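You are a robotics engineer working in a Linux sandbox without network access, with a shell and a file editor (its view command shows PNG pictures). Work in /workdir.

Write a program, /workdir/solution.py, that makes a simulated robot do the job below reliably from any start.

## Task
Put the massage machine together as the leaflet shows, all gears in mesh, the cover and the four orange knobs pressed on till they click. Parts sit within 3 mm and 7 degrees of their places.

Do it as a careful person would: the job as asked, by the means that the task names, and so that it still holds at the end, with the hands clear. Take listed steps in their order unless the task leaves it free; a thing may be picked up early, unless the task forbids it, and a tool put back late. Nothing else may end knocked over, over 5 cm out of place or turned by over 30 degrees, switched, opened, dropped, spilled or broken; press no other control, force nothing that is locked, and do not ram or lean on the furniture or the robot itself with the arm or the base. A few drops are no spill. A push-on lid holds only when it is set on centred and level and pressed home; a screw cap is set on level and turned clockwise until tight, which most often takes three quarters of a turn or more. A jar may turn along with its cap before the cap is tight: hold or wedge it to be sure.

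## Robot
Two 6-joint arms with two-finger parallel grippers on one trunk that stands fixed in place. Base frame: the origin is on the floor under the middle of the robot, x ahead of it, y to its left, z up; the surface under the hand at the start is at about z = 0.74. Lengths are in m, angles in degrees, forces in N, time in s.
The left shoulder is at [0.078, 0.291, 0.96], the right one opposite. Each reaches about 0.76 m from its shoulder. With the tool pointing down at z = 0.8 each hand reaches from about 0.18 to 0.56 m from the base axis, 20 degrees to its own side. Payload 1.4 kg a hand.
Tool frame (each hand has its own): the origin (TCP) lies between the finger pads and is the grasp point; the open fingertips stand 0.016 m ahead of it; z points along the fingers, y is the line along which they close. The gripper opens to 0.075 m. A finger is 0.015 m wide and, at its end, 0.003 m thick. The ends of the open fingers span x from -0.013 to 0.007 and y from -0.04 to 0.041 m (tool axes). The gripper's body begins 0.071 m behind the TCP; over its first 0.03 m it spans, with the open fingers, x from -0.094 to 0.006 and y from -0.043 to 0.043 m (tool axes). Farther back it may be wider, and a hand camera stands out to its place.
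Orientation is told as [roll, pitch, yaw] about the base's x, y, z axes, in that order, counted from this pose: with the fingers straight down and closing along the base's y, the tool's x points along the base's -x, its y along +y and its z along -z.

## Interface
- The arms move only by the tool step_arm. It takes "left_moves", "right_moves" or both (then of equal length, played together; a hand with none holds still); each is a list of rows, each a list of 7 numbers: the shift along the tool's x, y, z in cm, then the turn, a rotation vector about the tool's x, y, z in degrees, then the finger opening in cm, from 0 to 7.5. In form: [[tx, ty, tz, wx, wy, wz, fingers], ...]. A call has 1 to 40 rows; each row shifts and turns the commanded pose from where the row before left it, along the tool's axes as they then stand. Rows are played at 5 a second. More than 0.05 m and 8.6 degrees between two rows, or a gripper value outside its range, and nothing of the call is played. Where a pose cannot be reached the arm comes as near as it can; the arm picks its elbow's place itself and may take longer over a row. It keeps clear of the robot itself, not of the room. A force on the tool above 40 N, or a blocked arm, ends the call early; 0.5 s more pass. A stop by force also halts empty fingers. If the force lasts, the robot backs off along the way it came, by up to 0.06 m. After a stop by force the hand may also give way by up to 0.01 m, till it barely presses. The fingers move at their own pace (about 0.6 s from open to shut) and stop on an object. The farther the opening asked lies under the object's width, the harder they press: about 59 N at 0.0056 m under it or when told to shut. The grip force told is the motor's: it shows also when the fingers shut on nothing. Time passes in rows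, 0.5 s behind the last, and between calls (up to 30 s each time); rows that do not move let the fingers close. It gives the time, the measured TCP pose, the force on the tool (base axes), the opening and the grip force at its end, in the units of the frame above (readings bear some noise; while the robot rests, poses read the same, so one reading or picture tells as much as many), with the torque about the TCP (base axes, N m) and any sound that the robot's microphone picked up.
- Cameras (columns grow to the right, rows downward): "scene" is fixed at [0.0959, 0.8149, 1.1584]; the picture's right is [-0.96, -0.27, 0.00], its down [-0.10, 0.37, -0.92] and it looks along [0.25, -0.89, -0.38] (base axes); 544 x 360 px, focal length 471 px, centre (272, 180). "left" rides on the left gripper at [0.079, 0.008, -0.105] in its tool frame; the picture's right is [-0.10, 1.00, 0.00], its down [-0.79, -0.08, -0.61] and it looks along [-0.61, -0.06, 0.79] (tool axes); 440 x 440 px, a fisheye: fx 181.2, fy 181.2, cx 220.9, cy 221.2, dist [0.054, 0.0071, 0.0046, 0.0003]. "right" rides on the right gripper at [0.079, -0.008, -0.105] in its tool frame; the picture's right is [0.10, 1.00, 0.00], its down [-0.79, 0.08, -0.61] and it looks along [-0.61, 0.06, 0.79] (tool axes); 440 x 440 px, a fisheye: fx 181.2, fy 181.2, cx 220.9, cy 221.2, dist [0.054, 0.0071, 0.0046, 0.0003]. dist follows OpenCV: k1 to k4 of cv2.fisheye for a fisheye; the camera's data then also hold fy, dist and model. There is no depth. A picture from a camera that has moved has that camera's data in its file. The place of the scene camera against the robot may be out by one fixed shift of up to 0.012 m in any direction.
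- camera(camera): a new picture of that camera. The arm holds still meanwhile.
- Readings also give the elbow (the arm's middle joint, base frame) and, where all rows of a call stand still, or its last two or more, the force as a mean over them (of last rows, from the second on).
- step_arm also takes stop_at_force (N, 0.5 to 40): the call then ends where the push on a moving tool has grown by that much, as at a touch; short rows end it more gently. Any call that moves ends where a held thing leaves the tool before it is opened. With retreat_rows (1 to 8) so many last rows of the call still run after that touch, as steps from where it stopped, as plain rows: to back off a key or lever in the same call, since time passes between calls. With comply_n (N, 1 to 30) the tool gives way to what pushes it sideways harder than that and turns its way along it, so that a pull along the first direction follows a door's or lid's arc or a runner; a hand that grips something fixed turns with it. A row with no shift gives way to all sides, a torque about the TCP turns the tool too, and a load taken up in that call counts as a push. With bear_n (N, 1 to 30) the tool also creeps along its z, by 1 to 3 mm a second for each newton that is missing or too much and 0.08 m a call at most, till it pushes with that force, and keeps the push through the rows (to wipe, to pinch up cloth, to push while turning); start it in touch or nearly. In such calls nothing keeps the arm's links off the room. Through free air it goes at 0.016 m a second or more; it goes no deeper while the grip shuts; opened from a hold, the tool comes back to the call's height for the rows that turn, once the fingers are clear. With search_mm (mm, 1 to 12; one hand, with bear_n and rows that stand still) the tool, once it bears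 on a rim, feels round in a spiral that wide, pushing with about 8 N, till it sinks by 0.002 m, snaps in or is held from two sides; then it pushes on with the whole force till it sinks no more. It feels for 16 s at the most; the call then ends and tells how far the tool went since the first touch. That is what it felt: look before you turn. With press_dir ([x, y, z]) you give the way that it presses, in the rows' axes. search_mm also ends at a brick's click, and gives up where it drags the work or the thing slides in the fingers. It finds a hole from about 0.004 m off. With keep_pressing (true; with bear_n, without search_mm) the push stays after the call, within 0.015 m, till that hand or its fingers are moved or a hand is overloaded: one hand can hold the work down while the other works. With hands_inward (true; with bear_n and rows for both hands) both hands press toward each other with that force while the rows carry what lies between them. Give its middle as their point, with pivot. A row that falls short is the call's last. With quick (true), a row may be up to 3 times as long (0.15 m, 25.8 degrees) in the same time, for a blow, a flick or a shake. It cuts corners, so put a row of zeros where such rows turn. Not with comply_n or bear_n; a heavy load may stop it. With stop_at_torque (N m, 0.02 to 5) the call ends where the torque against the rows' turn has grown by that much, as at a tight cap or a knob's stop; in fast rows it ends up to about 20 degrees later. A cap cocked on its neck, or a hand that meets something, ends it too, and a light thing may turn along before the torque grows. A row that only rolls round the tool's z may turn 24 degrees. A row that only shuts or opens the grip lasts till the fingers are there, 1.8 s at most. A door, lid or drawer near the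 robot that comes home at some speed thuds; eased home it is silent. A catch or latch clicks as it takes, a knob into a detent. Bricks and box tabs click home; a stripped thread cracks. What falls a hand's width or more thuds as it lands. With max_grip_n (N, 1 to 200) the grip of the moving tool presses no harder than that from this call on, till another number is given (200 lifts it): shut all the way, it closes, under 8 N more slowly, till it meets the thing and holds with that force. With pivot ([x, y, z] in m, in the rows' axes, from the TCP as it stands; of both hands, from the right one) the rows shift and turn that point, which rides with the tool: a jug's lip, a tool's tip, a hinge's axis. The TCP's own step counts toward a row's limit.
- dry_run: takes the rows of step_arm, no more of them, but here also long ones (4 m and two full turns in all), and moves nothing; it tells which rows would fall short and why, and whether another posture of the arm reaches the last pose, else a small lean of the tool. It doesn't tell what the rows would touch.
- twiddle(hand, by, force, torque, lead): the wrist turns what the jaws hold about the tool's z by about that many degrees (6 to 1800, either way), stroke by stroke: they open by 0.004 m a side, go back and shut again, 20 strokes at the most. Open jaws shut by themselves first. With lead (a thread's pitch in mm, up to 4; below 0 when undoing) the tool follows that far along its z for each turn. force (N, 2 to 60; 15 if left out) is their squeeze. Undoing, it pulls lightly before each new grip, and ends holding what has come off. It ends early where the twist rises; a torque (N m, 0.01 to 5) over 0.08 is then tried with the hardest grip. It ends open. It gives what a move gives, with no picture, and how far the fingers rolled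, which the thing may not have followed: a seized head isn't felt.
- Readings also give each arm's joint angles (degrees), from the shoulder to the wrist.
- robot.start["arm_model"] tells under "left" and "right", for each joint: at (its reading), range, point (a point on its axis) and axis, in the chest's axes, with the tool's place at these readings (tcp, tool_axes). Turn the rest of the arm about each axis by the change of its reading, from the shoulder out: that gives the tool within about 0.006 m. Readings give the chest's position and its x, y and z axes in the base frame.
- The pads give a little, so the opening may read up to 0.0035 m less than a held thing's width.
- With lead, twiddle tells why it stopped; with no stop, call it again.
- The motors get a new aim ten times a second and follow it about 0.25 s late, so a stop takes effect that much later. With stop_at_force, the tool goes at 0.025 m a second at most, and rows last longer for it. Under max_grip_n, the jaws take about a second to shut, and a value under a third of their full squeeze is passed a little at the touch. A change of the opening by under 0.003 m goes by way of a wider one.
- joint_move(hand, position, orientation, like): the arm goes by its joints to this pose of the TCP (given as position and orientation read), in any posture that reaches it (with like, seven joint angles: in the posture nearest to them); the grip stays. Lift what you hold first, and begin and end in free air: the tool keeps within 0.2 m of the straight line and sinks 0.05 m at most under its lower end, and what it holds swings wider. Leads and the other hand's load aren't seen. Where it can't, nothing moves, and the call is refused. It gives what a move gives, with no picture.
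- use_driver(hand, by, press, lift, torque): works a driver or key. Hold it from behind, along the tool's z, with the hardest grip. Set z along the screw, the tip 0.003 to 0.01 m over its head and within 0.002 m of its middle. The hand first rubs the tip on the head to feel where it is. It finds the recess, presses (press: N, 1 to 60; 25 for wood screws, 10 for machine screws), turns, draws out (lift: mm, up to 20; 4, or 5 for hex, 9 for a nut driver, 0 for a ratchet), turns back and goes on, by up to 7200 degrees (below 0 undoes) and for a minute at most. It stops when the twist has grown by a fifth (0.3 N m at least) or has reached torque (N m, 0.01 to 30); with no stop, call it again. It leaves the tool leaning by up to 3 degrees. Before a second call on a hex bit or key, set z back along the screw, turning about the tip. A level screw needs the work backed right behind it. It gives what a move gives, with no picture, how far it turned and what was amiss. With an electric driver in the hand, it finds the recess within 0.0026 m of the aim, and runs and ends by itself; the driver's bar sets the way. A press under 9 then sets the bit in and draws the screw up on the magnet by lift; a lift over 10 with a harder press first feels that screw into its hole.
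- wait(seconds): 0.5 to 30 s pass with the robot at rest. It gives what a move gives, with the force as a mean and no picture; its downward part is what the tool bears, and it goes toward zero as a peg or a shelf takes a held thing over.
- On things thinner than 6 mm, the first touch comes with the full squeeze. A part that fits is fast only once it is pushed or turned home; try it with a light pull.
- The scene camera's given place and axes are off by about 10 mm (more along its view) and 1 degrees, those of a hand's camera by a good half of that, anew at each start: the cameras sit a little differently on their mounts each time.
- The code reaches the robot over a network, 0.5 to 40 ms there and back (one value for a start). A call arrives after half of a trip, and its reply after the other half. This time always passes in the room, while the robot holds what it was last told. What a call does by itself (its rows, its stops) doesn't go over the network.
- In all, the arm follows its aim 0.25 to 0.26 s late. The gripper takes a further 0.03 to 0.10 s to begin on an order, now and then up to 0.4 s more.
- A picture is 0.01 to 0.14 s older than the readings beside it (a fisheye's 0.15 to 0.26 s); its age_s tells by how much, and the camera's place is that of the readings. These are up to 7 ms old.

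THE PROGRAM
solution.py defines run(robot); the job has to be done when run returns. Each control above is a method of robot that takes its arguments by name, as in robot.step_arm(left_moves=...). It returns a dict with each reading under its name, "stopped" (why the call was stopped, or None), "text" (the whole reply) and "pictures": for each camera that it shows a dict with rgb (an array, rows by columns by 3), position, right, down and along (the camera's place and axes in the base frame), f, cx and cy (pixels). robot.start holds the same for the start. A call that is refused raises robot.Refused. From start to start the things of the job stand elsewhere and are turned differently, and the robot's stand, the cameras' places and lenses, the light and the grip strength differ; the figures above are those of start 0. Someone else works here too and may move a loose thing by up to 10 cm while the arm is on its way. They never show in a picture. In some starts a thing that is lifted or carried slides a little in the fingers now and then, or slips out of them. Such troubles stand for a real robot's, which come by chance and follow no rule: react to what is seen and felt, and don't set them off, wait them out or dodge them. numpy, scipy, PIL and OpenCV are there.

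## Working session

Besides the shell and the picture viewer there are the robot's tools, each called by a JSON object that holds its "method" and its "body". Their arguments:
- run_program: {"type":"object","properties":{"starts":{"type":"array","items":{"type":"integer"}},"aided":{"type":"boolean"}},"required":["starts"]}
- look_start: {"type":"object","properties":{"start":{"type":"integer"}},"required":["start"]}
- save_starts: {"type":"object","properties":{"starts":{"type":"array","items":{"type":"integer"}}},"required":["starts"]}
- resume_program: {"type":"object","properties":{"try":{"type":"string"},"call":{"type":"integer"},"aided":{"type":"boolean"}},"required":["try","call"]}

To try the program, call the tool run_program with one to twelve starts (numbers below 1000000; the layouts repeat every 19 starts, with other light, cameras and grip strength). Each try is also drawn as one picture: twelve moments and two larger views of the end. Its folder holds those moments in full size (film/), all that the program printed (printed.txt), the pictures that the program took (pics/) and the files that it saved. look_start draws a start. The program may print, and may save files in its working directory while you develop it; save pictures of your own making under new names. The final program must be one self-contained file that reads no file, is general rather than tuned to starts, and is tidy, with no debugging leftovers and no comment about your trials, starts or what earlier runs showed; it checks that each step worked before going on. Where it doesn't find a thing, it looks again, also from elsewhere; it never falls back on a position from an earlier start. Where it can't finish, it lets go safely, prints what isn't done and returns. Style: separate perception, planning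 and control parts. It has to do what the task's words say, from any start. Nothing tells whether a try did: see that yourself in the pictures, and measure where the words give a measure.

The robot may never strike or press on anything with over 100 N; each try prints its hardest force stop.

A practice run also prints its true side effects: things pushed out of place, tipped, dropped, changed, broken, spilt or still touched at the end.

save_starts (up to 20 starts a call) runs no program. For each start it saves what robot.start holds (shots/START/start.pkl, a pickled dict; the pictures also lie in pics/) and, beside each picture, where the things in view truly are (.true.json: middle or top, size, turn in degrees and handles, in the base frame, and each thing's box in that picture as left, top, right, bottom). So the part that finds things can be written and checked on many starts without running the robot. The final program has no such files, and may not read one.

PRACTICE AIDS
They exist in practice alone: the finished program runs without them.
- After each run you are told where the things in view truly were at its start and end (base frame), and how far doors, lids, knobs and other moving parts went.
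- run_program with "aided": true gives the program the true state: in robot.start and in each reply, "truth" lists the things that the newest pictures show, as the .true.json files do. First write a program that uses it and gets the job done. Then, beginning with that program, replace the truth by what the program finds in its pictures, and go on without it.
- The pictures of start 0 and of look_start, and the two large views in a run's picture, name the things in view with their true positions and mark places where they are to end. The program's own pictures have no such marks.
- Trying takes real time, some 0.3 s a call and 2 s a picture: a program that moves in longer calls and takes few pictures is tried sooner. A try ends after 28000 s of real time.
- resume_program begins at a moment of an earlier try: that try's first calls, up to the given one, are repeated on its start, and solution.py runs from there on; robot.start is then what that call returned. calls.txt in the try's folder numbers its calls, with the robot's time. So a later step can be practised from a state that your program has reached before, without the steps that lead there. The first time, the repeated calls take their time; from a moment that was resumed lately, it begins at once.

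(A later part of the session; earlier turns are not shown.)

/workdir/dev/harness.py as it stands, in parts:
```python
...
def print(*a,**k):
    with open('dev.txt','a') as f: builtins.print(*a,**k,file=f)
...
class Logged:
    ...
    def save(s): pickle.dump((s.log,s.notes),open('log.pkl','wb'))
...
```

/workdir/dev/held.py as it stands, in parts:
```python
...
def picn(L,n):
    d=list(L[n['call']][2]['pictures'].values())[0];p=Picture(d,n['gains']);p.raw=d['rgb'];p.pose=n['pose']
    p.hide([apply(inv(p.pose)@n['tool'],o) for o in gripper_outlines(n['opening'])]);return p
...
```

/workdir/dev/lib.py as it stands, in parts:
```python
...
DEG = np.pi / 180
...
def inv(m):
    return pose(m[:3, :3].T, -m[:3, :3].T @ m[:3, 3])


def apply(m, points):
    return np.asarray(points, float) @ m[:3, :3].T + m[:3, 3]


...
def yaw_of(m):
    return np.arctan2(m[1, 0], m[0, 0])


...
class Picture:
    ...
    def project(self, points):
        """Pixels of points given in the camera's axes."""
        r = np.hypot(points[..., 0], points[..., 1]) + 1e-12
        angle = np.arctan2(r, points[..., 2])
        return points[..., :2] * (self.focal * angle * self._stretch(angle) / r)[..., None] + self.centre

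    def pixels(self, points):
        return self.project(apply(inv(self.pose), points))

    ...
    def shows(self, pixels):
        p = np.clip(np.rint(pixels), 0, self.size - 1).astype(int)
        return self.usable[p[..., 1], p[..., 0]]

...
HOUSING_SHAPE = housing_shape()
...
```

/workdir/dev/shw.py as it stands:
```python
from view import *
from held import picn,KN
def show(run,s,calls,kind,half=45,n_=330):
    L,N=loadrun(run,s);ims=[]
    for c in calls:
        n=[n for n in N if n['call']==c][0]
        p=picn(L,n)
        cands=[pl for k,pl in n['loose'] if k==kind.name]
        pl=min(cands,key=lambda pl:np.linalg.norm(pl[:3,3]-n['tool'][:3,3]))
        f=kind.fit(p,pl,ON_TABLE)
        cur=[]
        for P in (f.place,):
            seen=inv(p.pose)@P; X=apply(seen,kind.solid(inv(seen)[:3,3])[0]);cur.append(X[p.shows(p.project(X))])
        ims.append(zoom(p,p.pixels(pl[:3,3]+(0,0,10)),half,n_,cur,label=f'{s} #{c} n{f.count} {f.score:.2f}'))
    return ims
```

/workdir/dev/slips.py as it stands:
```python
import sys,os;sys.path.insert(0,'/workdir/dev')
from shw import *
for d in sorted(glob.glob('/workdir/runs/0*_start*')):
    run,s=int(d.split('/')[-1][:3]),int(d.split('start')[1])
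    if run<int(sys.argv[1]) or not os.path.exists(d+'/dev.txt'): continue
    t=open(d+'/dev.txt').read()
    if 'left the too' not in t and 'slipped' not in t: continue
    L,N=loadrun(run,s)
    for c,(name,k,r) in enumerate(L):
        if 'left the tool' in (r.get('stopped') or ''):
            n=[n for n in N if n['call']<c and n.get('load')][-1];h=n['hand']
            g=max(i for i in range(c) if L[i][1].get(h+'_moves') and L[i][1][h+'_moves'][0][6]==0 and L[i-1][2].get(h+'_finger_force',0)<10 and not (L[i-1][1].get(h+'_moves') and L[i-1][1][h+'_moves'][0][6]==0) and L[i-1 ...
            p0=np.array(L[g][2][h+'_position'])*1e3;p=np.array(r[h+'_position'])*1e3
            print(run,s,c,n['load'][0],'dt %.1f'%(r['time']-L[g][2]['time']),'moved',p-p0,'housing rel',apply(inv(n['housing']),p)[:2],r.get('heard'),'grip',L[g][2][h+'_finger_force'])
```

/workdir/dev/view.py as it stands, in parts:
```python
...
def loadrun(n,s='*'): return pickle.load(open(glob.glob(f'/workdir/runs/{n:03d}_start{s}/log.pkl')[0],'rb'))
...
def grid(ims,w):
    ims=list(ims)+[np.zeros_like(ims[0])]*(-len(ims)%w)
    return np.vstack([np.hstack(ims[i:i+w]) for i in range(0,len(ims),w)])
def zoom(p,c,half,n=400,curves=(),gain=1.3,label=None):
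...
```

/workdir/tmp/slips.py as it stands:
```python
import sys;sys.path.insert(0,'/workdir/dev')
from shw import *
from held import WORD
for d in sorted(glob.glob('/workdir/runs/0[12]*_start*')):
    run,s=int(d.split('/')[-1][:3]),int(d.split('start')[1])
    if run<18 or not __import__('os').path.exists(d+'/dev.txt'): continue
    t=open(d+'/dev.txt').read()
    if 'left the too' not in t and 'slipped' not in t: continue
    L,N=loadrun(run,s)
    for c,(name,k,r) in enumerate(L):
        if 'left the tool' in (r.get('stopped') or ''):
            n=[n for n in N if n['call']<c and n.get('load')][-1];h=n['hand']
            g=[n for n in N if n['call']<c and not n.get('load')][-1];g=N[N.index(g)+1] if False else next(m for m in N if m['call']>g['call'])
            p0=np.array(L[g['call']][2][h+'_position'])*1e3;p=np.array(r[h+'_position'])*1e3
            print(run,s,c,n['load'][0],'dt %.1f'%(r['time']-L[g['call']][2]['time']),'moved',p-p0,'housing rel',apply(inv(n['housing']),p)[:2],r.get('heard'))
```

{"method": "run_program", "body": {"starts": [40,41,46,52,34,35,37,68,66,38,63,45], "aided": true}}

```text
start 40: the program ran to its end; ended at 815 s after 489 calls; force stops 0; side effects: none; picture: runs/025_start40/film.png
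truly, at the start (base frame, m): machine housing middle [0.464, -0.048, 0.765], turned -90.0 degrees; gear motor middle [0.588, 0.016, 0.76], turned -130.0 degrees; battery pack middle [0.586, -0.286, 0.757], turned -75.0 degrees; idler gear middle [0.473, 0.248, 0.75], turned 174.0 degrees; drive gear middle [0.604, 0.203, 0.761], turned -63.0 degrees; kneading disc middle [0.488, 0.125, 0.751], turned -90.0 degrees; idler gear middle [0.656, -0.302, 0.75], turned -56.0 degrees; drive gear middle [0.638, -0.111, 0.761], turned 67.0 degrees; kneading disc middle [0.364, 0.248, 0.751], turned 99.0 degrees; massage knob middle [0.328, 0.031, 0.753], turned -59.0 degrees; massage knob middle [0.331, -0.086, 0.753], turned -91.0 degrees; massage knob middle [0.428, -0.243, 0.753], turned -54.0 degrees; massage knob middle [0.413, 0.113, 0.753], turned -169.0 degrees; machine cover middle [0.423, -0.374, 0.752], turned 5.0 degrees
truly, at the end (base frame, m): machine housing middle [0.464, -0.048, 0.765], turned -90.0 degrees; kneading disc middle [0.465, -0.108, 0.809], turned 7.0 degrees; kneading disc middle [0.464, 0.012, 0.809], turned 91.0 degrees; massage knob middle [0.464, 0.041, 0.819], turned -148.0 degrees; massage knob middle [0.493, -0.105, 0.819], turned -62.0 degrees; massage knob middle [0.465, -0.016, 0.819], turned 37.0 degrees; massage knob middle [0.437, -0.112, 0.819], turned 129.0 degrees; machine cover middle [0.464, -0.048, 0.798], turned 90.0 degrees

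start 41: the program ran to its end; ended at 1201 s after 665 calls; force stops 0; side effects: none; picture: runs/025_start41/film.png
truly, at the start (base frame, m): machine housing middle [0.312, 0.049, 0.765], turned -88.0 degrees; gear motor middle [0.435, 0.051, 0.76], turned -83.0 degrees; battery pack middle [0.544, -0.244, 0.757], turned -5.0 degrees; idler gear middle [0.474, 0.216, 0.75], turned -73.0 degrees; drive gear middle [0.463, 0.127, 0.761], turned -75.0 degrees; kneading disc middle [0.352, 0.252, 0.751], turned -90.0 degrees; idler gear middle [0.445, -0.233, 0.75], turned -77.0 degrees; drive gear middle [0.458, -0.144, 0.761], turned -114.0 degrees; kneading disc middle [0.225, 0.304, 0.751], turned -17.0 degrees; massage knob middle [0.537, 0.279, 0.753], turned -67.0 degrees; massage knob middle [0.179, 0.14, 0.753], turned 106.0 degrees; massage knob middle [0.206, 0.213, 0.753], turned 65.0 degrees; massage knob middle [0.188, -0.021, 0.753], turned 20.0 degrees; machine cover middle [0.267, -0.185, 0.752], turned 4.0 degrees; machine leaflet middle [0.642, 0.023, 0.873], turned -84.0 degrees
truly, at the end (base frame, m): machine housing middle [0.311, 0.048, 0.765], turned -88.0 degrees; kneading disc middle [0.309, 0.109, 0.809], turned -89.0 degrees; kneading disc middle [0.313, -0.012, 0.809], turned 10.0 degrees; massage knob middle [0.308, 0.138, 0.819], turned 125.0 degrees; massage knob middle [0.179, 0.14, 0.753], turned 106.0 degrees; massage knob middle [0.309, 0.081, 0.819], turned -37.0 degrees; massage knob middle [0.184, -0.016, 0.753], turned 21.0 degrees; machine cover middle [0.311, 0.048, 0.798], turned -88.0 degrees; green plug middle [0.409, -0.624, 0.748], turned 1.0 degrees; black plug middle [0.493, -0.626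, 0.748], turned 1.0 degrees; yellow plug middle [0.579, -0.624, 0.748], turned 179.0 degrees

start 46: the program ran to its end; ended at 1556 s after 685 calls; force stops 0; side effects: none; picture: runs/025_start46/film.png
truly, at the start (base frame, m): machine housing middle [0.311, -0.06, 0.765], turned -90.0 degrees; gear motor middle [0.472, -0.017, 0.76], turned -95.0 degrees; battery pack middle [0.503, -0.251, 0.757], turned 111.0 degrees; idler gear middle [0.443, 0.209, 0.75], turned -81.0 degrees; drive gear middle [0.458, 0.115, 0.761], turned -32.0 degrees; kneading disc middle [0.338, 0.125, 0.751], turned -90.0 degrees; idler gear middle [0.506, -0.322, 0.75], turned 123.0 degrees; drive gear middle [0.466, -0.174, 0.761], turned -91.0 degrees; kneading disc middle [0.227, 0.135, 0.751], turned -102.0 degrees; massage knob middle [0.238, 0.24, 0.753], turned -2.0 degrees; massage knob middle [0.19, -0.021, 0.753], turned 100.0 degrees; massage knob middle [0.281, -0.206, 0.753], turned -147.0 degrees; massage knob middle [0.21, -0.328, 0.753], turned 80.0 degrees; machine cover middle [0.348, -0.371, 0.752], turned 73.0 degrees; machine leaflet middle [0.639, 0.045, 0.873], turned -95.0 degrees
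truly, at the end (base frame, m): machine housing middle [0.311, -0.06, 0.765], turned -90.0 degrees; gear motor middle [0.505, 0.023, 0.756], turned 117.0 degrees; battery pack middle [0.268, -0.06, 0.764], turned 91.0 degrees; idler gear middle [0.443, 0.209, 0.75], turned -81.0 degrees; drive gear middle [0.458, 0.115, 0.761], turned -32.0 degrees; kneading disc middle [0.338, 0.125, 0.751], turned -90.0 degrees; idler gear middle [0.506, -0.322, 0.75], turned 123.0 degrees; drive gear middle [0.466, -0.174, 0.761], turned -91.0 degrees; kneading disc middle [0.227, 0.135, 0.751], turned -102.0 degrees; massage knob middle [0.238, 0.24, 0.753], turned -2.0 degrees; massage knob middle [0.19, -0.021, 0.753], turned 100.0 degrees; massage knob middle [0.281, -0.206, 0.753], turned -147.0 degrees; massage knob middle [0.21, -0.328, 0.753], turned 80.0 degrees; machine cover middle [0.348, -0.371, 0.752], turned 73.0 degrees; green plug middle [0.409, -0.724, 0.748], turned 1.0 degrees; black plug middle [0.493, -0.726, 0.748], turned 1.0 degrees

start 52: the program ran to its end; ended at 472 s after 330 calls; force stops 0; side effects: none; picture: runs/025_start52/film.png
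truly, at the start (base frame, m): machine housing middle [0.405, 0.078, 0.765], turned -90.0 degrees; gear motor middle [0.518, 0.092, 0.76], turned -108.0 degrees; battery pack middle [0.574, -0.128, 0.757], turned 83.0 degrees; idler gear middle [0.585, 0.072, 0.75], turned -58.0 degrees; drive gear middle [0.578, 0.201, 0.761], turned -91.0 degrees; kneading disc middle [0.484, 0.303, 0.751], turned -178.0 degrees; idler gear middle [0.629, -0.219, 0.75], turned -59.0 degrees; drive gear middle [0.564, -0.019, 0.761], turned 174.0 degrees; kneading disc middle [0.407, 0.439, 0.751], turned 173.0 degrees; massage knob middle [0.333, 0.321, 0.753], turned 57.0 degrees; massage knob middle [0.277, 0.204, 0.753], turned -166.0 degrees; massage knob middle [0.28, 0.113, 0.753], turned 117.0 degrees; massage knob middle [0.276, 0.028, 0.753], turned 103.0 degrees; machine cover middle [0.37, -0.147, 0.752], turned -3.0 degrees
truly, at the end (base frame, m): machine housing middle [0.405, 0.078, 0.765], turned -90.0 degrees; kneading disc middle [0.405, 0.018, 0.809], turned -170.0 degrees; kneading disc middle [0.406, 0.139, 0.809], turned -92.0 degrees; massage knob middle [0.407, 0.168, 0.819], turned -40.0 degrees; massage knob middle [0.405, 0.111, 0.819], turned 72.0 degrees; massage knob middle [0.377, 0.013, 0.819], turned -101.0 degrees; massage knob middle [0.433, 0.023, 0.819], turned -121.0 degrees; machine cover middle [0.405, 0.078, 0.798], turned -91.0 degrees; green plug middle [0.509, -0.574, 0.748], turned 1.0 degrees; black plug middle [0.593, -0.576, 0.748], turned 1.0 degrees

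start 34: the program ran to its end; ended at 513 s after 344 calls; force stops 0; side effects: none; picture: runs/025_start34/film.png
truly, at the start (base frame, m): machine housing middle [0.461, -0.06, 0.765], turned -90.0 degrees; gear motor middle [0.591, -0.043, 0.76], turned 170.0 degrees; battery pack middle [0.58, -0.231, 0.757], turned -159.0 degrees; idler gear middle [0.519, 0.119, 0.75], turned 52.0 degrees; drive gear middle [0.636, 0.247, 0.761], turned -31.0 degrees; kneading disc middle [0.485, 0.244, 0.751], turned -52.0 degrees; idler gear middle [0.654, -0.216, 0.75], turned 161.0 degrees; drive gear middle [0.595, -0.14, 0.761], turned -89.0 degrees; kneading disc middle [0.355, 0.208, 0.751], turned 82.0 degrees; massage knob middle [0.32, 0.095, 0.753], turned -126.0 degrees; massage knob middle [0.429, 0.099, 0.753], turned -145.0 degrees; massage knob middle [0.339, 0.0, 0.753], turned 105.0 degrees; massage knob middle [0.329, -0.091, 0.753], turned 88.0 degrees; machine cover middle [0.415, -0.318, 0.752], turned 101.0 degrees
truly, at the end (base frame, m): machine housing middle [0.461, -0.06, 0.765], turned -90.0 degrees; kneading disc middle [0.461, 0.001, 0.809], turned 90.0 degrees; kneading disc middle [0.461, -0.12, 0.809], turned 3.0 degrees; massage knob middle [0.461, 0.029, 0.819], turned -51.0 degrees; massage knob middle [0.433, -0.121, 0.819], turned 151.0 degrees; massage knob middle [0.49, -0.118, 0.819], turned 113.0 degrees; massage knob middle [0.461, -0.028, 0.819], turned 178.0 degrees; machine cover middle [0.461, -0.06, 0.798], turned 90.0 degrees

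start 35: the program ran to its end; ended at 511 s after 341 calls; force stops 0; side effects: none; picture: runs/025_start35/film.png
truly, at the start (base frame, m): machine housing middle [0.411, 0.04, 0.765], turned -90.0 degrees; gear motor middle [0.536, 0.139, 0.76], turned 176.0 degrees; battery pack middle [0.541, -0.297, 0.757], turned -73.0 degrees; idler gear middle [0.494, 0.375, 0.75], turned -165.0 degrees; drive gear middle [0.56, -0.045, 0.761], turned 42.0 degrees; kneading disc middle [0.441, 0.261, 0.751], turned -94.0 degrees; idler gear middle [0.607, -0.179, 0.75], turned 37.0 degrees; drive gear middle [0.702, -0.226, 0.761], turned -135.0 degrees; kneading disc middle [0.32, 0.28, 0.751], turned 32.0 degrees; massage knob middle [0.286, 0.14, 0.753], turned 94.0 degrees; massage knob middle [0.276, 0.076, 0.753], turned -10.0 degrees; massage knob middle [0.285, 0.006, 0.753], turned 101.0 degrees; massage knob middle [0.29, -0.046, 0.753], turned 109.0 degrees; machine cover middle [0.384, -0.173, 0.752], turned -2.0 degrees; green plug middle [0.509, -0.624, 0.748], turned 1.0 degrees; black plug middle [0.593, -0.626, 0.748], turned 1.0 degrees
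truly, at the end (base frame, m): machine housing middle [0.411, 0.04, 0.765], turned -90.0 degrees; kneading disc middle [0.412, -0.02, 0.809], turned 5.0 degrees; kneading disc middle [0.411, 0.101, 0.809], turned 92.0 degrees; massage knob middle [0.412, 0.073, 0.819], turned -53.0 degrees; massage knob middle [0.41, 0.13, 0.819], turned -23.0 degrees; massage knob middle [0.383, -0.023, 0.819], turned -112.0 degrees; massage knob middle [0.44, -0.017, 0.819], turned -133.0 degrees; machine cover middle [0.411, 0.04, 0.798], turned -90.0 degrees; green plug middle [0.509, -0.624, 0.748], turned 1.0 degrees; black plug middle [0.593, -0.626, 0.748], turned 1.0 degrees

start 37: the program ran to its end; ended at 533 s after 370 calls; force stops 0; side effects: none; picture: runs/025_start37/film.png
truly, at the start (base frame, m): machine housing middle [0.314, -0.068, 0.765], turned 93.0 degrees; gear motor middle [0.486, -0.006, 0.76], turned -153.0 degrees; battery pack middle [0.488, -0.242, 0.757], turned -84.0 degrees; idler gear middle [0.467, 0.266, 0.75], turned -20.0 degrees; drive gear middle [0.46, 0.139, 0.761], turned 100.0 degrees; kneading disc middle [0.271, 0.134, 0.751], turned 72.0 degrees; idler gear middle [0.477, -0.311, 0.75], turned 46.0 degrees; drive gear middle [0.458, -0.114, 0.761], turned -69.0 degrees; kneading disc middle [0.221, 0.312, 0.751], turned 76.0 degrees; massage knob middle [0.378, 0.257, 0.753], turned 94.0 degrees; massage knob middle [0.174, -0.057, 0.753], turned 94.0 degrees; massage knob middle [0.183, -0.191, 0.753], turned -65.0 degrees; massage knob middle [0.369, 0.113, 0.753], turned 171.0 degrees; machine cover middle [0.298, -0.329, 0.752], turned -5.0 degrees; machine leaflet middle [0.652, -0.034,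 0.873], turned -87.0 degrees
truly, at the end (base frame, m): machine housing middle [0.314, -0.068, 0.765], turned 93.0 degrees; kneading disc middle [0.316, -0.129, 0.809], turned 90.0 degrees; kneading disc middle [0.311, -0.008, 0.809], turned 8.0 degrees; massage knob middle [0.316, -0.1, 0.819], turned 3.0 degrees; massage knob middle [0.316, -0.157, 0.819], turned -171.0 degrees; massage knob middle [0.339, -0.004, 0.819], turned -122.0 degrees; massage knob middle [0.283, -0.012, 0.819], turned 173.0 degrees; machine cover middle [0.314, -0.068, 0.798], turned -88.0 degrees; green plug middle [0.409, -0.674, 0.748], turned 1.0 degrees; black plug middle [0.493, -0.676, 0.748], turned 1.0 degrees

start 68: the program ran to its end; ended at 579 s after 380 calls; force stops 0; side effects: none; picture: runs/025_start68/film.png
truly, at the start (base frame, m): machine housing middle [0.454, -0.046, 0.765], turned -90.0 degrees; gear motor middle [0.588, -0.023, 0.76], turned -39.0 degrees; battery pack middle [0.723, -0.332, 0.757], turned 137.0 degrees; idler gear middle [0.59, 0.192, 0.75], turned -105.0 degrees; drive gear middle [0.615, 0.108, 0.761], turned -29.0 degrees; kneading disc middle [0.479, 0.175, 0.751], turned -101.0 degrees; idler gear middle [0.619, -0.3, 0.75], turned -91.0 degrees; drive gear middle [0.635, -0.114, 0.761], turned -78.0 degrees; kneading disc middle [0.37, 0.125, 0.751], turned -90.0 degrees; massage knob middle [0.33, 0.018, 0.753], turned 69.0 degrees; massage knob middle [0.317, -0.058, 0.753], turned 122.0 degrees; massage knob middle [0.372, 0.201, 0.753], turned 88.0 degrees; massage knob middle [0.335, -0.13, 0.753], turned 145.0 degrees; machine cover middle [0.46, -0.278, 0.752], turned 9.0 degrees
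truly, at the end (base frame, m): machine housing middle [0.453, -0.046, 0.765], turned -91.0 degrees; kneading disc middle [0.453, -0.106, 0.809], turned -171.0 degrees; kneading disc middle [0.454, 0.014, 0.809], turned -89.0 degrees; massage knob middle [0.424, -0.11, 0.819], turned 87.0 degrees; massage knob middle [0.455, -0.015, 0.819], turned -148.0 degrees; massage knob middle [0.454, 0.042, 0.819], turned -3.0 degrees; massage knob middle [0.481, -0.102, 0.819], turned -5.0 degrees; machine cover middle [0.453, -0.046, 0.798], turned -91.0 degrees

start 66: the program ran to its end; ended at 903 s after 477 calls; force stops 0; side effects: none; picture: runs/025_start66/film.png
truly, at the start (base frame, m): machine housing middle [0.508, -0.111, 0.765], turned -88.0 degrees; gear motor middle [0.363, 0.058, 0.76], turned 20.0 degrees; battery pack middle [0.694, -0.258, 0.757], turned 179.0 degrees; idler gear middle [0.446, 0.069, 0.75], turned 137.0 degrees; drive gear middle [0.653, 0.149, 0.761], turned -177.0 degrees; kneading disc middle [0.657, 0.01, 0.751], turned -82.0 degrees; idler gear middle [0.708, -0.386, 0.75], turned 59.0 degrees; drive gear middle [0.662, -0.116, 0.761], turned -20.0 degrees; kneading disc middle [0.418, 0.21, 0.751], turned 115.0 degrees; massage knob middle [0.368, -0.076, 0.753], turned 85.0 degrees; massage knob middle [0.573, 0.176, 0.753], turned -153.0 degrees; massage knob middle [0.377, -0.14, 0.753], turned 106.0 degrees; massage knob middle [0.381, -0.205, 0.753], turned 81.0 degrees; machine cover middle [0.511, -0.377, 0.752], turned -14.0 degrees
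truly, at the end (base frame, m): machine housing middle [0.508, -0.111, 0.765], turned -88.0 degrees; kneading disc middle [0.51, -0.171, 0.809], turned -170.0 degrees; kneading disc middle [0.506, -0.051, 0.809], turned 87.0 degrees; massage knob middle [0.504, -0.079, 0.819], turned -67.0 degrees; massage knob middle [0.538, -0.166, 0.819], turned -137.0 degrees; massage knob middle [0.482, -0.176, 0.819], turned 120.0 degrees; massage knob middle [0.507, -0.022, 0.819], turned 151.0 degrees; machine cover middle [0.508, -0.111, 0.798], turned -88.0 degrees

start 38: the program ran to its end; ended at 568 s after 388 calls; force stops 0; side effects: none; picture: runs/025_start38/film.png
truly, at the start (base frame, m): machine housing middle [0.361, 0.04, 0.765], turned -90.0 degrees; gear motor middle [0.522, -0.121, 0.76], turned 42.0 degrees; battery pack middle [0.498, -0.191, 0.757], turned 132.0 degrees; idler gear middle [0.561, 0.234, 0.75], turned -72.0 degrees; drive gear middle [0.439, 0.347, 0.761], turned -103.0 degrees; kneading disc middle [0.424, 0.213, 0.751], turned -93.0 degrees; idler gear middle [0.688, -0.163, 0.75], turned -63.0 degrees; drive gear middle [0.517, 0.023, 0.761], turned -70.0 degrees; kneading disc middle [0.294, 0.31, 0.751], turned 76.0 degrees; massage knob middle [0.233, 0.223, 0.753], turned 96.0 degrees; massage knob middle [0.247, 0.153, 0.753], turned 87.0 degrees; massage knob middle [0.216, -0.078, 0.753], turned 108.0 degrees; massage knob middle [0.428, -0.14, 0.753], turned 3.0 degrees; machine cover middle [0.303, -0.236, 0.752], turned 100.0 degrees; machine leaflet middle [0.71, 0.09, 0.873], turned -92.0 degrees
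truly, at the end (base frame, m): machine housing middle [0.361, 0.04, 0.765], turned -90.0 degrees; kneading disc middle [0.361, -0.02, 0.809], turned -173.0 degrees; kneading disc middle [0.361, 0.101, 0.809], turned 87.0 degrees; massage knob middle [0.332, -0.023, 0.819], turned 21.0 degrees; massage knob middle [0.362, 0.13, 0.819], turned 100.0 degrees; massage knob middle [0.389, -0.016, 0.819], turned 138.0 degrees; massage knob middle [0.359, 0.073, 0.819], turned 94.0 degrees; machine cover middle [0.361, 0.04, 0.798], turned 90.0 degrees; green plug middle [0.459, -0.624, 0.748], turned 1.0 degrees; black plug middle [0.543, -0.626, 0.748], turned 1.0 degrees

start 63: the program ran to its end; ended at 628 s after 406 calls; force stops 0; side effects: none; picture: runs/025_start63/film.png
truly, at the start (base frame, m): machine housing middle [0.461, -0.01, 0.765], turned -90.0 degrees; gear motor middle [0.584, 0.042, 0.76], turned -81.0 degrees; battery pack middle [0.647, -0.002, 0.757], turned -110.0 degrees; idler gear middle [0.548, 0.138, 0.75], turned 16.0 degrees; drive gear middle [0.631, 0.133, 0.761], turned -99.0 degrees; kneading disc middle [0.53, 0.233, 0.751], turned 8.0 degrees; idler gear middle [0.607, -0.247, 0.75], turned -40.0 degrees; drive gear middle [0.6, -0.08, 0.761], turned -90.0 degrees; kneading disc middle [0.378, 0.179, 0.751], turned -93.0 degrees; massage knob middle [0.393, 0.257, 0.753], turned -176.0 degrees; massage knob middle [0.345, 0.018, 0.753], turned -24.0 degrees; massage knob middle [0.637, -0.186, 0.753], turned -41.0 degrees; massage knob middle [0.324, -0.108, 0.753], turned -160.0 degrees; machine cover middle [0.434, -0.29, 0.752], turned -20.0 degrees
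truly, at the end (base frame, m): machine housing middle [0.461, -0.01, 0.765], turned -90.0 degrees; kneading disc middle [0.461, 0.051, 0.809], turned 90.0 degrees; kneading disc middle [0.461, -0.07, 0.809], turned -179.0 degrees; massage knob middle [0.461, 0.023, 0.819], turned 109.0 degrees; massage knob middle [0.433, -0.071, 0.819], turned -163.0 degrees; massage knob middle [0.49, -0.07, 0.819], turned -31.0 degrees; massage knob middle [0.461, 0.08, 0.819], turned -101.0 degrees; machine cover middle [0.461, -0.01, 0.798], turned -90.0 degrees; green plug middle [0.559, -0.674, 0.748], turned 1.0 degrees

start 45: the program ran to its end; ended at 720 s after 446 calls; force stops 0; side effects: none; picture: runs/025_start45/film.png
truly, at the start (base frame, m): machine housing middle [0.453, -0.203, 0.765], turned -88.0 degrees; gear motor middle [0.631, 0.106, 0.76], turned 128.0 degrees; battery pack middle [0.611, -0.067, 0.757], turned 3.0 degrees; idler gear middle [0.492, 0.171, 0.75], turned -112.0 degrees; drive gear middle [0.614, 0.015, 0.761], turned 0.0 degrees; kneading disc middle [0.488, 0.025, 0.751], turned -90.0 degrees; idler gear middle [0.595, -0.143, 0.75], turned 126.0 degrees; drive gear middle [0.719, -0.43, 0.761], turned -105.0 degrees; kneading disc middle [0.372, 0.089, 0.751], turned -68.0 degrees; massage knob middle [0.313, -0.175, 0.753], turned 87.0 degrees; massage knob middle [0.398, -0.015, 0.753], turned 37.0 degrees; massage knob middle [0.33, -0.002, 0.753], turned 56.0 degrees; massage knob middle [0.32, -0.119, 0.753], turned -129.0 degrees; machine cover middle [0.474, -0.443, 0.752], turned 171.0 degrees
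truly, at the end (base frame, m): machine housing middle [0.453, -0.203, 0.765], turned -88.0 degrees; gear motor middle [0.481, -0.187, 0.767], turned 113.0 degrees; battery pack middle [0.41, -0.205, 0.764], turned -88.0 degrees; idler gear middle [0.454, -0.218, 0.777], turned -178.0 degrees; drive gear middle [0.451, -0.143, 0.788], turned 4.0 degrees; kneading disc middle [0.455, -0.263, 0.809], turned -170.0 degrees; idler gear middle [0.452, -0.188, 0.777], turned 106.0 degrees; drive gear middle [0.455, -0.263, 0.788], turned 100.0 degrees; kneading disc middle [0.45, -0.143, 0.809], turned 95.0 degrees; massage knob middle [0.427, -0.269, 0.819], turned -1.0 degrees; massage knob middle [0.448, -0.115, 0.819], turned 114.0 degrees; massage knob middle [0.453, -0.172, 0.819], turned 154.0 degrees; massage knob middle [0.483, -0.258, 0.819], turned 83.0 degrees; machine cover middle [0.453, -0.203, 0.798], turned 92.0 degrees
```

```bash
cd /workdir; rm -rf src_v5; cp -r src src_v5; python dev/sum.py 25 | cut -c1-700; python dev/slips.py 25
```

```text
34:  batR0w:b motR30:gb idlL20:b idlR30:b driR20:gb driL30:bn covR10:nn!b disL0:b disR30:b knoL0:bp! knoR10:bp! knoR10:bp! knoR20:g!b
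35:  batR10w:b motL0:b idlL0:b idlR20:bw driR20:b driR40*: driR0:b covR10:nn!b disL0:b disL0:b knoL0:bp! knoL0:!b knoL10:!b knoL10:!b
37:  batR10w:b motR20:b idlR0:b idlL0:b knoR-8*:lg driR0:b driL0:b covR0:nn!b disR10:b disL0:b knoR0:bp! knoL10:bp! knoL0:bp! knoR-4:l [the knob was not gripped.]l knoR-4:g!b
38:  batR0w:b motR0:b idlL0:b idlR50*: idlR0:b driL0:b driL20:bw covR0:nnbwbbn!b disL0:b disL0:b knoL10:bp! knoR10:bp! knoL10:bp! knoR-8:gbp!
40:  batR20w:bw motL40*:g motR10:b idlL20:b idlR30:b driL20:b driR40*: driR0:b covR10:<#218{'stopped': 'stopped in row 9 (right hand): the held thing left the to> [a part slipped out of the right hand.] covR10:nn!b disL10:b disL30*: [the disc slipped out of the fingers.] disL0*: disR0:b knoR10:bp! knoL10:!b knoR10:bp! knoR20:gbp!
41:  batR0w:bl motL0:ghbwbwbwbwbwbw [the motor does not go in.]hbl motL0:b idlL10:bw idlR0:bl knoL-16*:l [the knob was not gripped.] knoL-16*:<Trying.> driL0:b driR0:bl [the knob is no longer in its place.] covR0:nn!b disL0:b disL-8:b knoL0:bp! knoL-16:lg!b [no knob was found within reach.] [no knob was found within reach.] [no knob was found within reach.] [no knob was found within reach.] [no knob was found within reach.] [no knob was found within reach.] [no knob was found within reach.] [no knob was found within reach.] [Stopped, because no knob was found within reach. Not in place: knob, k]
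45:  batR30*: batR0w:b motL40*: motR0:b idlR20:ghhbwhbwhbw idlL0*: idlR0:bw driL40*: driR20:hb driR50*:g driR0:b covR0:nn!b disR0:b disR20:b knoR0:bp! knoR0:!b knoR0:bp! knoR0:bp!
46:  batR0w:b motR0:<#62{'stopped': 'stopped in row 8 (right hand): the held thing left the to> [a part slipped out of the right hand.]l [the motor is no longer in its place.] {missing ['motor']} {missing ['motor']} {missing ['motor']} [no motor was found within reach.] {missing ['motor']} {missing ['motor']} {missing ['motor']} [no motor was found within reach.] {missing ['motor']} {missing ['motor']} {missing ['motor']} [no motor was found within reach.] {missing ['motor']} {missing ['motor']} {missing ['motor']} [no motor was found within reach.] {missing ['motor']} {missing ['motor']} {missing ['motor']} [no motor was found within reach.] {missing ['motor']} {missing ['motor']} {missing 
52:  batR20w:b motL0:b idlL30:b idlR20:b driL0:b driL30:b covR10:nn!b disL0:b disL0:b knoL0:bp! knoL0:bp! knoL0:bp! knoL10:!b
63:  batL50w*:g batR0w:b motL30:gb idlL10:bw idlR20:b driR30:gb driL30:b covR10:nn!b disL0:<#225{'stopped': 'stopped in row 8 (left hand): the held thing left the too> [a part slipped out of the left hand.] disR20:b disL10:b knoL0:bp! knoL10:bp! knoR10:gbp! knoR30:bp!
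66:  batR40*: batR0w:b motR20:b idlR20:b idlR50*:g idlR0:bl driR40*: driR20:bw driL40*: driR10:b covR10:nnb!w disL0*: disR20:b disL50*: disR10:bw knoR0:!b knoR20:bp! knoR10:bp! knoL20*: knoR10:bp!
68:  batR50*: [the right hand cannot reach there.] batR50*: batR10w:ghbw motR30:b idlR20:b idlL20:b driL30:b driR30:b covR10:nn!b disL10:b disL30:b knoR10:bp! knoL10:bp! knoR10:bp! knoR0:bp!
25 40 218 cover dt 4.1 moved [ 78.8 115.1  71.8] housing rel [212.65  42.08] None grip 51.1
25 46 62 motor dt 4.4 moved [-39.5 -14.   75.5] housing rel [-33.17 110.45] None grip 50.7
25 63 225 disc dt 4.0 moved [ 24.8 -93.6  98.6] housing rel [-90.24 -53.75] None grip 50.9
```

```bash
cd /workdir && grep -v "votes" runs/025_start41/dev.txt | cut -c1-170 | sed -n '1,2p;16,40p'; echo ...; grep -v "votes" runs/025_start41/dev.txt | sed -n '/PICK knob/,$p' | grep -v "look\|held\|trim" | cut -c1-260 | head -70
```

```text
stock [('bat', 557, -242), ('mot', 446, 53), ('idl', 458, -231), ('idl', 456, 225), ('dri', 471, -143), ('dri', 446, 137), ('cov', 279, -183), ('dis', 333, 260), ('dis', 
  #31 loose True [ 557.6 -240.3] -4 true-est [ 0.2  0.3 -0.2 -0.2  0. ]
  #48 home? battery [0.1 0.  0.1 0.  0.  0.2] true [ 0.5 -1.3  0.4  1.   1. ]
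DONE battery [-0.1  0.  -0.1 -0.1 -0.1 -0.5] true [ 0.5 -1.3  0.4  1.   0. ]
  #55 loose False [446.3  52.9] -10 true-est [-0.7 -0.   0.  -0.8  0. ]
  #58 loose True [420.7  60.2] -10 true-est [ 7.7 25.2  0.1 -0.7  0. ]
#58 t113 PICK motor left lean 0 heading -10 width 14 cost 0.3 
  #60 loose True [415.9  62.1] -10 true-est [ 9.9 30.   0.7 -0.9  0. ]
  #61 trim [ 2.8 -1.6 -4.9] -> [ 0.6  0.7 -3.9] [-0.4  1.   0.2] n 1
  #62 trim [ 1.  -1.1  0.3] -> [ 1.  -1.1  0.3] [-0.   0.2  0.2] n 0
  #62 at grasp [-1.2 -0.9] z 0.3
  #64 gripped False w12.6 [ 1.   0.  47.3]
  #67 look est [ 7.5 27.1 52.3 -0.1 -0.3 -1.3] true [ 7.2 31.5 53.4 -1.   0. ] F [-1.   1.5  0.7] w12.6
  #67 held(not seen) est [ 7.5 27.1 52.3 -0.1 -0.3 -1.3] true [ 7.2 31.5 53.4 -1.   0. ] F [-1.   1.5  0.7] w12.6
  #71 look est [-1.6  0.1 13.6 -0.  -0.2 -0.2] true [-1.8  4.8 14.4  0.   0. ] F [1.4 0.5 0.2] w12.6
  #71 held est [-1.6 -1.7 13.5 -0.   0.8 -1.1] true [-1.8  4.8 14.4  0.   0. ] F [1.4 0.5 0.2] w12.6
  #74 trim [-1.3  1.5 -3.1] -> [ 0.3  0.7 -4.2] [-0.3  0.2 -0.4] n 3
  #76 bear6 est [-1.  -0.1  9.6  0.4  0.4  0.4] true  F [-0.6 -1.   0.5] w12.6
  #78 bear6w est [-0.7 -0.4  9.6  0.3  0.7 -0.3] true  F [0.5 0.  0.1] w12.6
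  #79 look est [-0.7  0.7 10.3  0.3  0.5 -0.3] true [-0.7  6.8 11.4  1.   0. ] F [0.5 0.  0.1] w12.6
  #79 home? motor [-0.1 -0.  11.2 -0.1  0.6 -1.9] true [-0.7  6.8 11.4  1.   0. ]
  #83 look est [ 1.4  0.1 18.7 -0.3 -0.3 -0.2] true [ 1.3  5.7 19.4  1.   1. ] F [-0.3 -0.2  2.2] w12.6
  #83 held est [ 1.4 -0.2 18.2 -0.3  0.1 -0.1] true [ 1.3  5.7 19.4  1.   1. ] F [-0.3 -0.2  2.2] w12.6
  #86 trim [-0.1 -0.7  1.7] -> [ 0.6 -0.4 -2.2] [-0.3 -0.2 -0.3] n 3
  #88 bear6 est [-0.2 -0.6 10.1  0.5  0.1  0.3] true  F [ 1.6 -1.7 -1.3] w12.6
  #90 bear6w est [ 0.4 -0.4  9.6  0.5  0.4 -0.4] true  F [-0.6  0.   0.7] w12.6
  #91 look est [ 0.1 -0.2  9.8  0.5  0.4 -0.4] true [ 0.3  5.7 11.4  0.   1. ] F [-0.6  0.   0.7] w12.6
...
#226 t345 PICK knob left lean -16 heading -0 width 28.6 cost 6.7 via table
  #229 loose False [174.6 -14.4] 0 true-est [ 7.8 25.6 -0.4 20.4  0. ]
  #232 at grasp [4.9 0.1] z 14.0
Trying again, because the knob was not gripped.
  #237 tNone dry_run {} {'right hand would fall short': "row 3, 4, 5, 6, 7, 8, 9 (row 3: the arm would meet the robot's body; short by 0.007 m and 0.0 degrees; another posture of the arm reaches the last pose)"}
  #238 tNone dry_run {} {'right hand would fall short': "row 3, 4, 5, 6, 7, 8, 9 (row 3: the arm would meet the robot's body; short by 0.007 m and 0.0 degrees; another posture of the arm reaches the last pose)"}
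  #241 loose True [169.9  -9.2] 0 true-est [ 8.  26.3 -0.3 21.4  0. ]
#241 t379 PICK knob left lean -16 heading -0 width 28.6 cost 4.7 via table
  #242 t380.5 step_arm {} {'left hand out of reach, approached as far as the arm can': "row 6 (row 6: the arm would meet the robot's body; short by 0.003 m and 0.0 degrees)"}
Trying again, because the left hand was stopped: out of reach.
  #248 loose True [447.  134.8] 15 true-est [ 6.2 28.3 -0.1  0.4  0. ]
#248 t389 PICK drive gear left lean 0 heading 16 width 22 cost 1.0 
  #250 loose True [447.3 137.2] 15 true-est [ 8.6 27.9 -0.4  0.1  0. ]
  #253 at grasp [-0.5 -0.6] z 0.7
  #255 gripped True w21.0 [ 0.1  0.2 28.9]
  #265 bear6 est [-0.1 -0.3  1.4  0.  -0.3  0.4] true  F [1.  0.  0.7] w21.0
  #266 home? drive gear [-0.3 -0.   1.6 -0.1 -0.3  0.3] true [-0.9  0.1 -0.2  0.3  1. ]
DONE drive gear [-0.4  0.   1.6 -0.1 -0.9  0.3] true [-0.9  0.1 -0.2  0.3  0. ]
  #273 loose True [ 471.4 -143.4] 66 true-est [-12.  -25.   -0.1   1.    0. ]
#273 t420 PICK drive gear right lean 0 heading 66 width 22 cost 1.0 
  #275 loose True [ 471.1 -143.7] 66 true-est [-12.3 -24.7  -0.1   1.    0. ]
  #276 at grasp [ 0.4 -0.2] z 1.0
  #278 gripped True w21.0 [-2.3  0.3 28.4]
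  #290 bear6 est [-0.4  0.4 -0.1  0.1 -0.4  0.6] true  F [-0.1 -0.4  0.2] w21.0
  #291 home? drive gear [-0.4  0.3  0.7  0.1 -0.3  0.5] true [-0.1 -0.1 -0.2  1.2  1. ]
DONE drive gear [-0.1  0.2 -0.1  0.1 -0.5  0.6] true [-0.1 -0.1 -0.2  1.2  0. ]
  #298 loose False [191.  141.5] 0 true-est [  0.5  -0.1  -0.5 106.2   0. ]
Trying again, because the knob is no longer in its place.
stock [('cov', 267, -181), ('dis', 345, 260), ('dis', 219, 310), ('kno', 529, 289), ('kno', 199, 218), ('kno', 182, -11), ('kno', 173, 144)] housing [307.6  54.9] -87 missing []
  #328 loose True [ 267.8 -178.8] 5 true-est [ 0.  -0.1 -0.7 -0.4  0. ]
#328 t534 PICK cover right lean 0 heading 95 width 21 cost 0.9 
  #330 loose True [ 268.2 -178.5] 5 true-est [ 0.4 -0.5 -0.8 -0.4  0. ]
  #331 at grasp [1.  0.5] z 0.4
  #333 gripped True w21.7 [ 0.6  0.1 26.2]
  #348 t561.4 step_arm {'bear_n': 6} {'heard': 'snap'}
  #349 bear6 est [-0.4 -1.1  1.7 -0.5  0.   0. ] true  F [-0.4 -0.4 -1.1] w21.0
  #355 loose True [345.2 259.4] -90 true-est [-0.5 -0.2 -0.3  0.9  0. ]
#355 t573 PICK disc left lean 0 heading 46 width 22.5 cost 1.0 
  #357 loose True [345.  259.5] -90 true-est [-0.4 -0.  -0.1  0.9  0. ]
  #358 at grasp [-0.5 -0.5] z -0.1
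  #360 gripped True w22.0 [ 0.5  0.4 24.6]
  #370 bear6 est [-0.7 -0.6  0.1  0.5  0.1 -0. ] true  F [1.2 0.8 0.8] w22.0
  #371 home? disc [-0.5 -0.4 -0.4 -0.   0.1 -0.5] true [-1.9 -0.8 -0.2 -0.   0. ]
DONE disc [-0.2 -0.2 -0.1 -0.   0.  -0.8] true [-0.9 -0.9 -0.2 -0.   0. ]
  #377 loose True [217.2 310.3] 165 true-est [ 0.6 -0.3 -0.5 -0.6  0. ]
#377 t596 PICK disc left lean -8 heading -46 width 22.5 cost 2.5 
  #379 loose True [217.5 310.7] 164 true-est [ 1.  -0.8 -0.5  0.   0. ]
  #380 at grasp [-0.2 -0.7] z 0.4
  #382 gripped True w21.7 [-2.1  0.2 25.8]
  #392 bear6 est [-0.3  0.1 -0.4 -0.4 -0.5 -0.3] true  F [ 1.1 -0.4  0.8] w21.7
  #393 home? disc [ 0.1  0.  -0.5 -0.1 -0.3 -0.5] true [-0.1 -0.1 -0.2  0.6  0. ]
DONE disc [ 0.6 -0.   0.3 -0.2  0.1 -0.3] true [-0.1 -0.1 -0.2  0.6  0. ]
  #399 loose True [530.9 287.2] 0 true-est [ -3.4  -1.7  -0.8 -65.9   0. ]
#399 t634 PICK knob left lean 0 heading 75 width 28.6 cost 0.3 
  #401 loose True [530.5 288.4] 0 true-est [ -2.3  -1.4  -0.1 -65.9   0. ]
  #402 at grasp [0.6 0.9] z -0.1
  #404 gripped True w27.3 [-0.3  0.7 21.1]
  #407 disc turn 0.2 -> -0.0 true-est [-0.9 -0.9 -0.2  1.   0. ]
  #409 disc turn -0.0 -> -0.7 true-est [-0.9 -0.9 -0.2  1.7  0. ]
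  #412 bear6 est [-1.6 -1.  -0.9 -1.2 -0.7 -0.8] true  F [0.  1.1 0.3] w27.3
  #413 home? knob [ 0.4 -0.5 -3.6  0.1  0.1  0. ] true [ -1.9  -1.2  -2.2 -67.3   1. ]
PRESS 10
  #418 t659.4 step_arm {'bear_n': 10} {'heard': 'snap'}
  #423 loose True [199.3 218.4] 0 true-est [ 0.  -0.2 -0.9 66.1  0. ]
#423 t677 PICK knob left lean -16 heading 30 width 28.6 cost 2.4 
  #426 loose False [199.3 218.4] 0 true-est [ 0.  -0.1 -0.9 66.1  0. ]
  #427 at grasp [1.1 1.3] z -0.6
  #429 gripped False w27.3 [-4.1 -0.  22. ]
  #432 disc turn -0.7 -> 1.0 true-est [-0.9  0.1 -0.2 -0.   0. ]
  #435 disc turn 1.0 -> 0.5 true-est [-0.9  0.1 -0.2  0.5  0. ]
```

```bash
cd /workdir && cat > dev/hous.py <<'EOF'
from shw import *
run,s=map(int,sys.argv[1:3]);L,N=loadrun(run,s);last=None
for n in N[:int(sys.argv[3])]:
    h=n['housing'];print(n['call'],n['hand'][0],int(n['seen']),h[:2,3].round(1),round(yaw_of(h)/DEG,1),end=' | ')
if sys.argv[4:]:
    ims=[]
    for c in map(int,sys.argv[4:]):
        n=[n for n in N if n['call']==c][0];p=picn(L,n);seen=inv(p.pose)@n['housing'];X=apply(seen,HOUSING_SHAPE(inv(seen)[:3,3])[0])
        ims.append(zoom(p,p.pixels(n['housing'][:3,3]+(0,0,30)),130,400,[X[p.shows(p.project(X))]],label=c,gain=1.3))
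    save(grid(ims,4))
EOF
cd dev; export OMP_NUM_THREADS=1; python hous.py 25 41 26 1 2 5 7 9 11 13 15
```

```text
1 l 1 [298.1  54.3] -86.0 | 2 r 1 [326.2  49.5] -87.4 | 5 l 1 [295.7  54.1] -85.8 | 7 l 1 [294.4  57.2] -86.7 | 9 l 1 [296.3  55.8] -86.9 | 11 l 1 [297.   56.5] -86.6 | 13 l 1 [296.2  56.4] -86.7 | 15 l 1 [296.4  56.2] -86.6 | 18 r 1 [325.2  48.9] -87.2 | 20 r 1 [325.3  48.8] -87.2 | 22 r 1 [323.5  49.5] -87.6 | 24 r 1 [323.9  49.7] -87.6 | 26 r 1 [323.1  50.1] -87.4 | 28 r 1 [323.3  50.4] -87.5 | 31 r 0 [323.3  50.4] -87.5 | 33 r 0 [323.3  50.4] -87.5 | 37 r 0 [323.3  50.4] -87.5 | 40 r 1 [323.4  50.5] -87.5 | 43 r 1 [323.2  50.7] -87.5 | 48 r 1 [323.1  50.6] -87.5 | 51 r 1 [323.3  50.5] -87.5 | 55 l 0 [323.3  50.5] -87.5 | 58 l 0 [323.3  50.5] -87.5 | 60 l 0 [323.3  50.5] -87.5 | 64 l 0 [323.3  50.5] -87.5 | 67 l 1 [296.8  56.8] -86.5 | 
```

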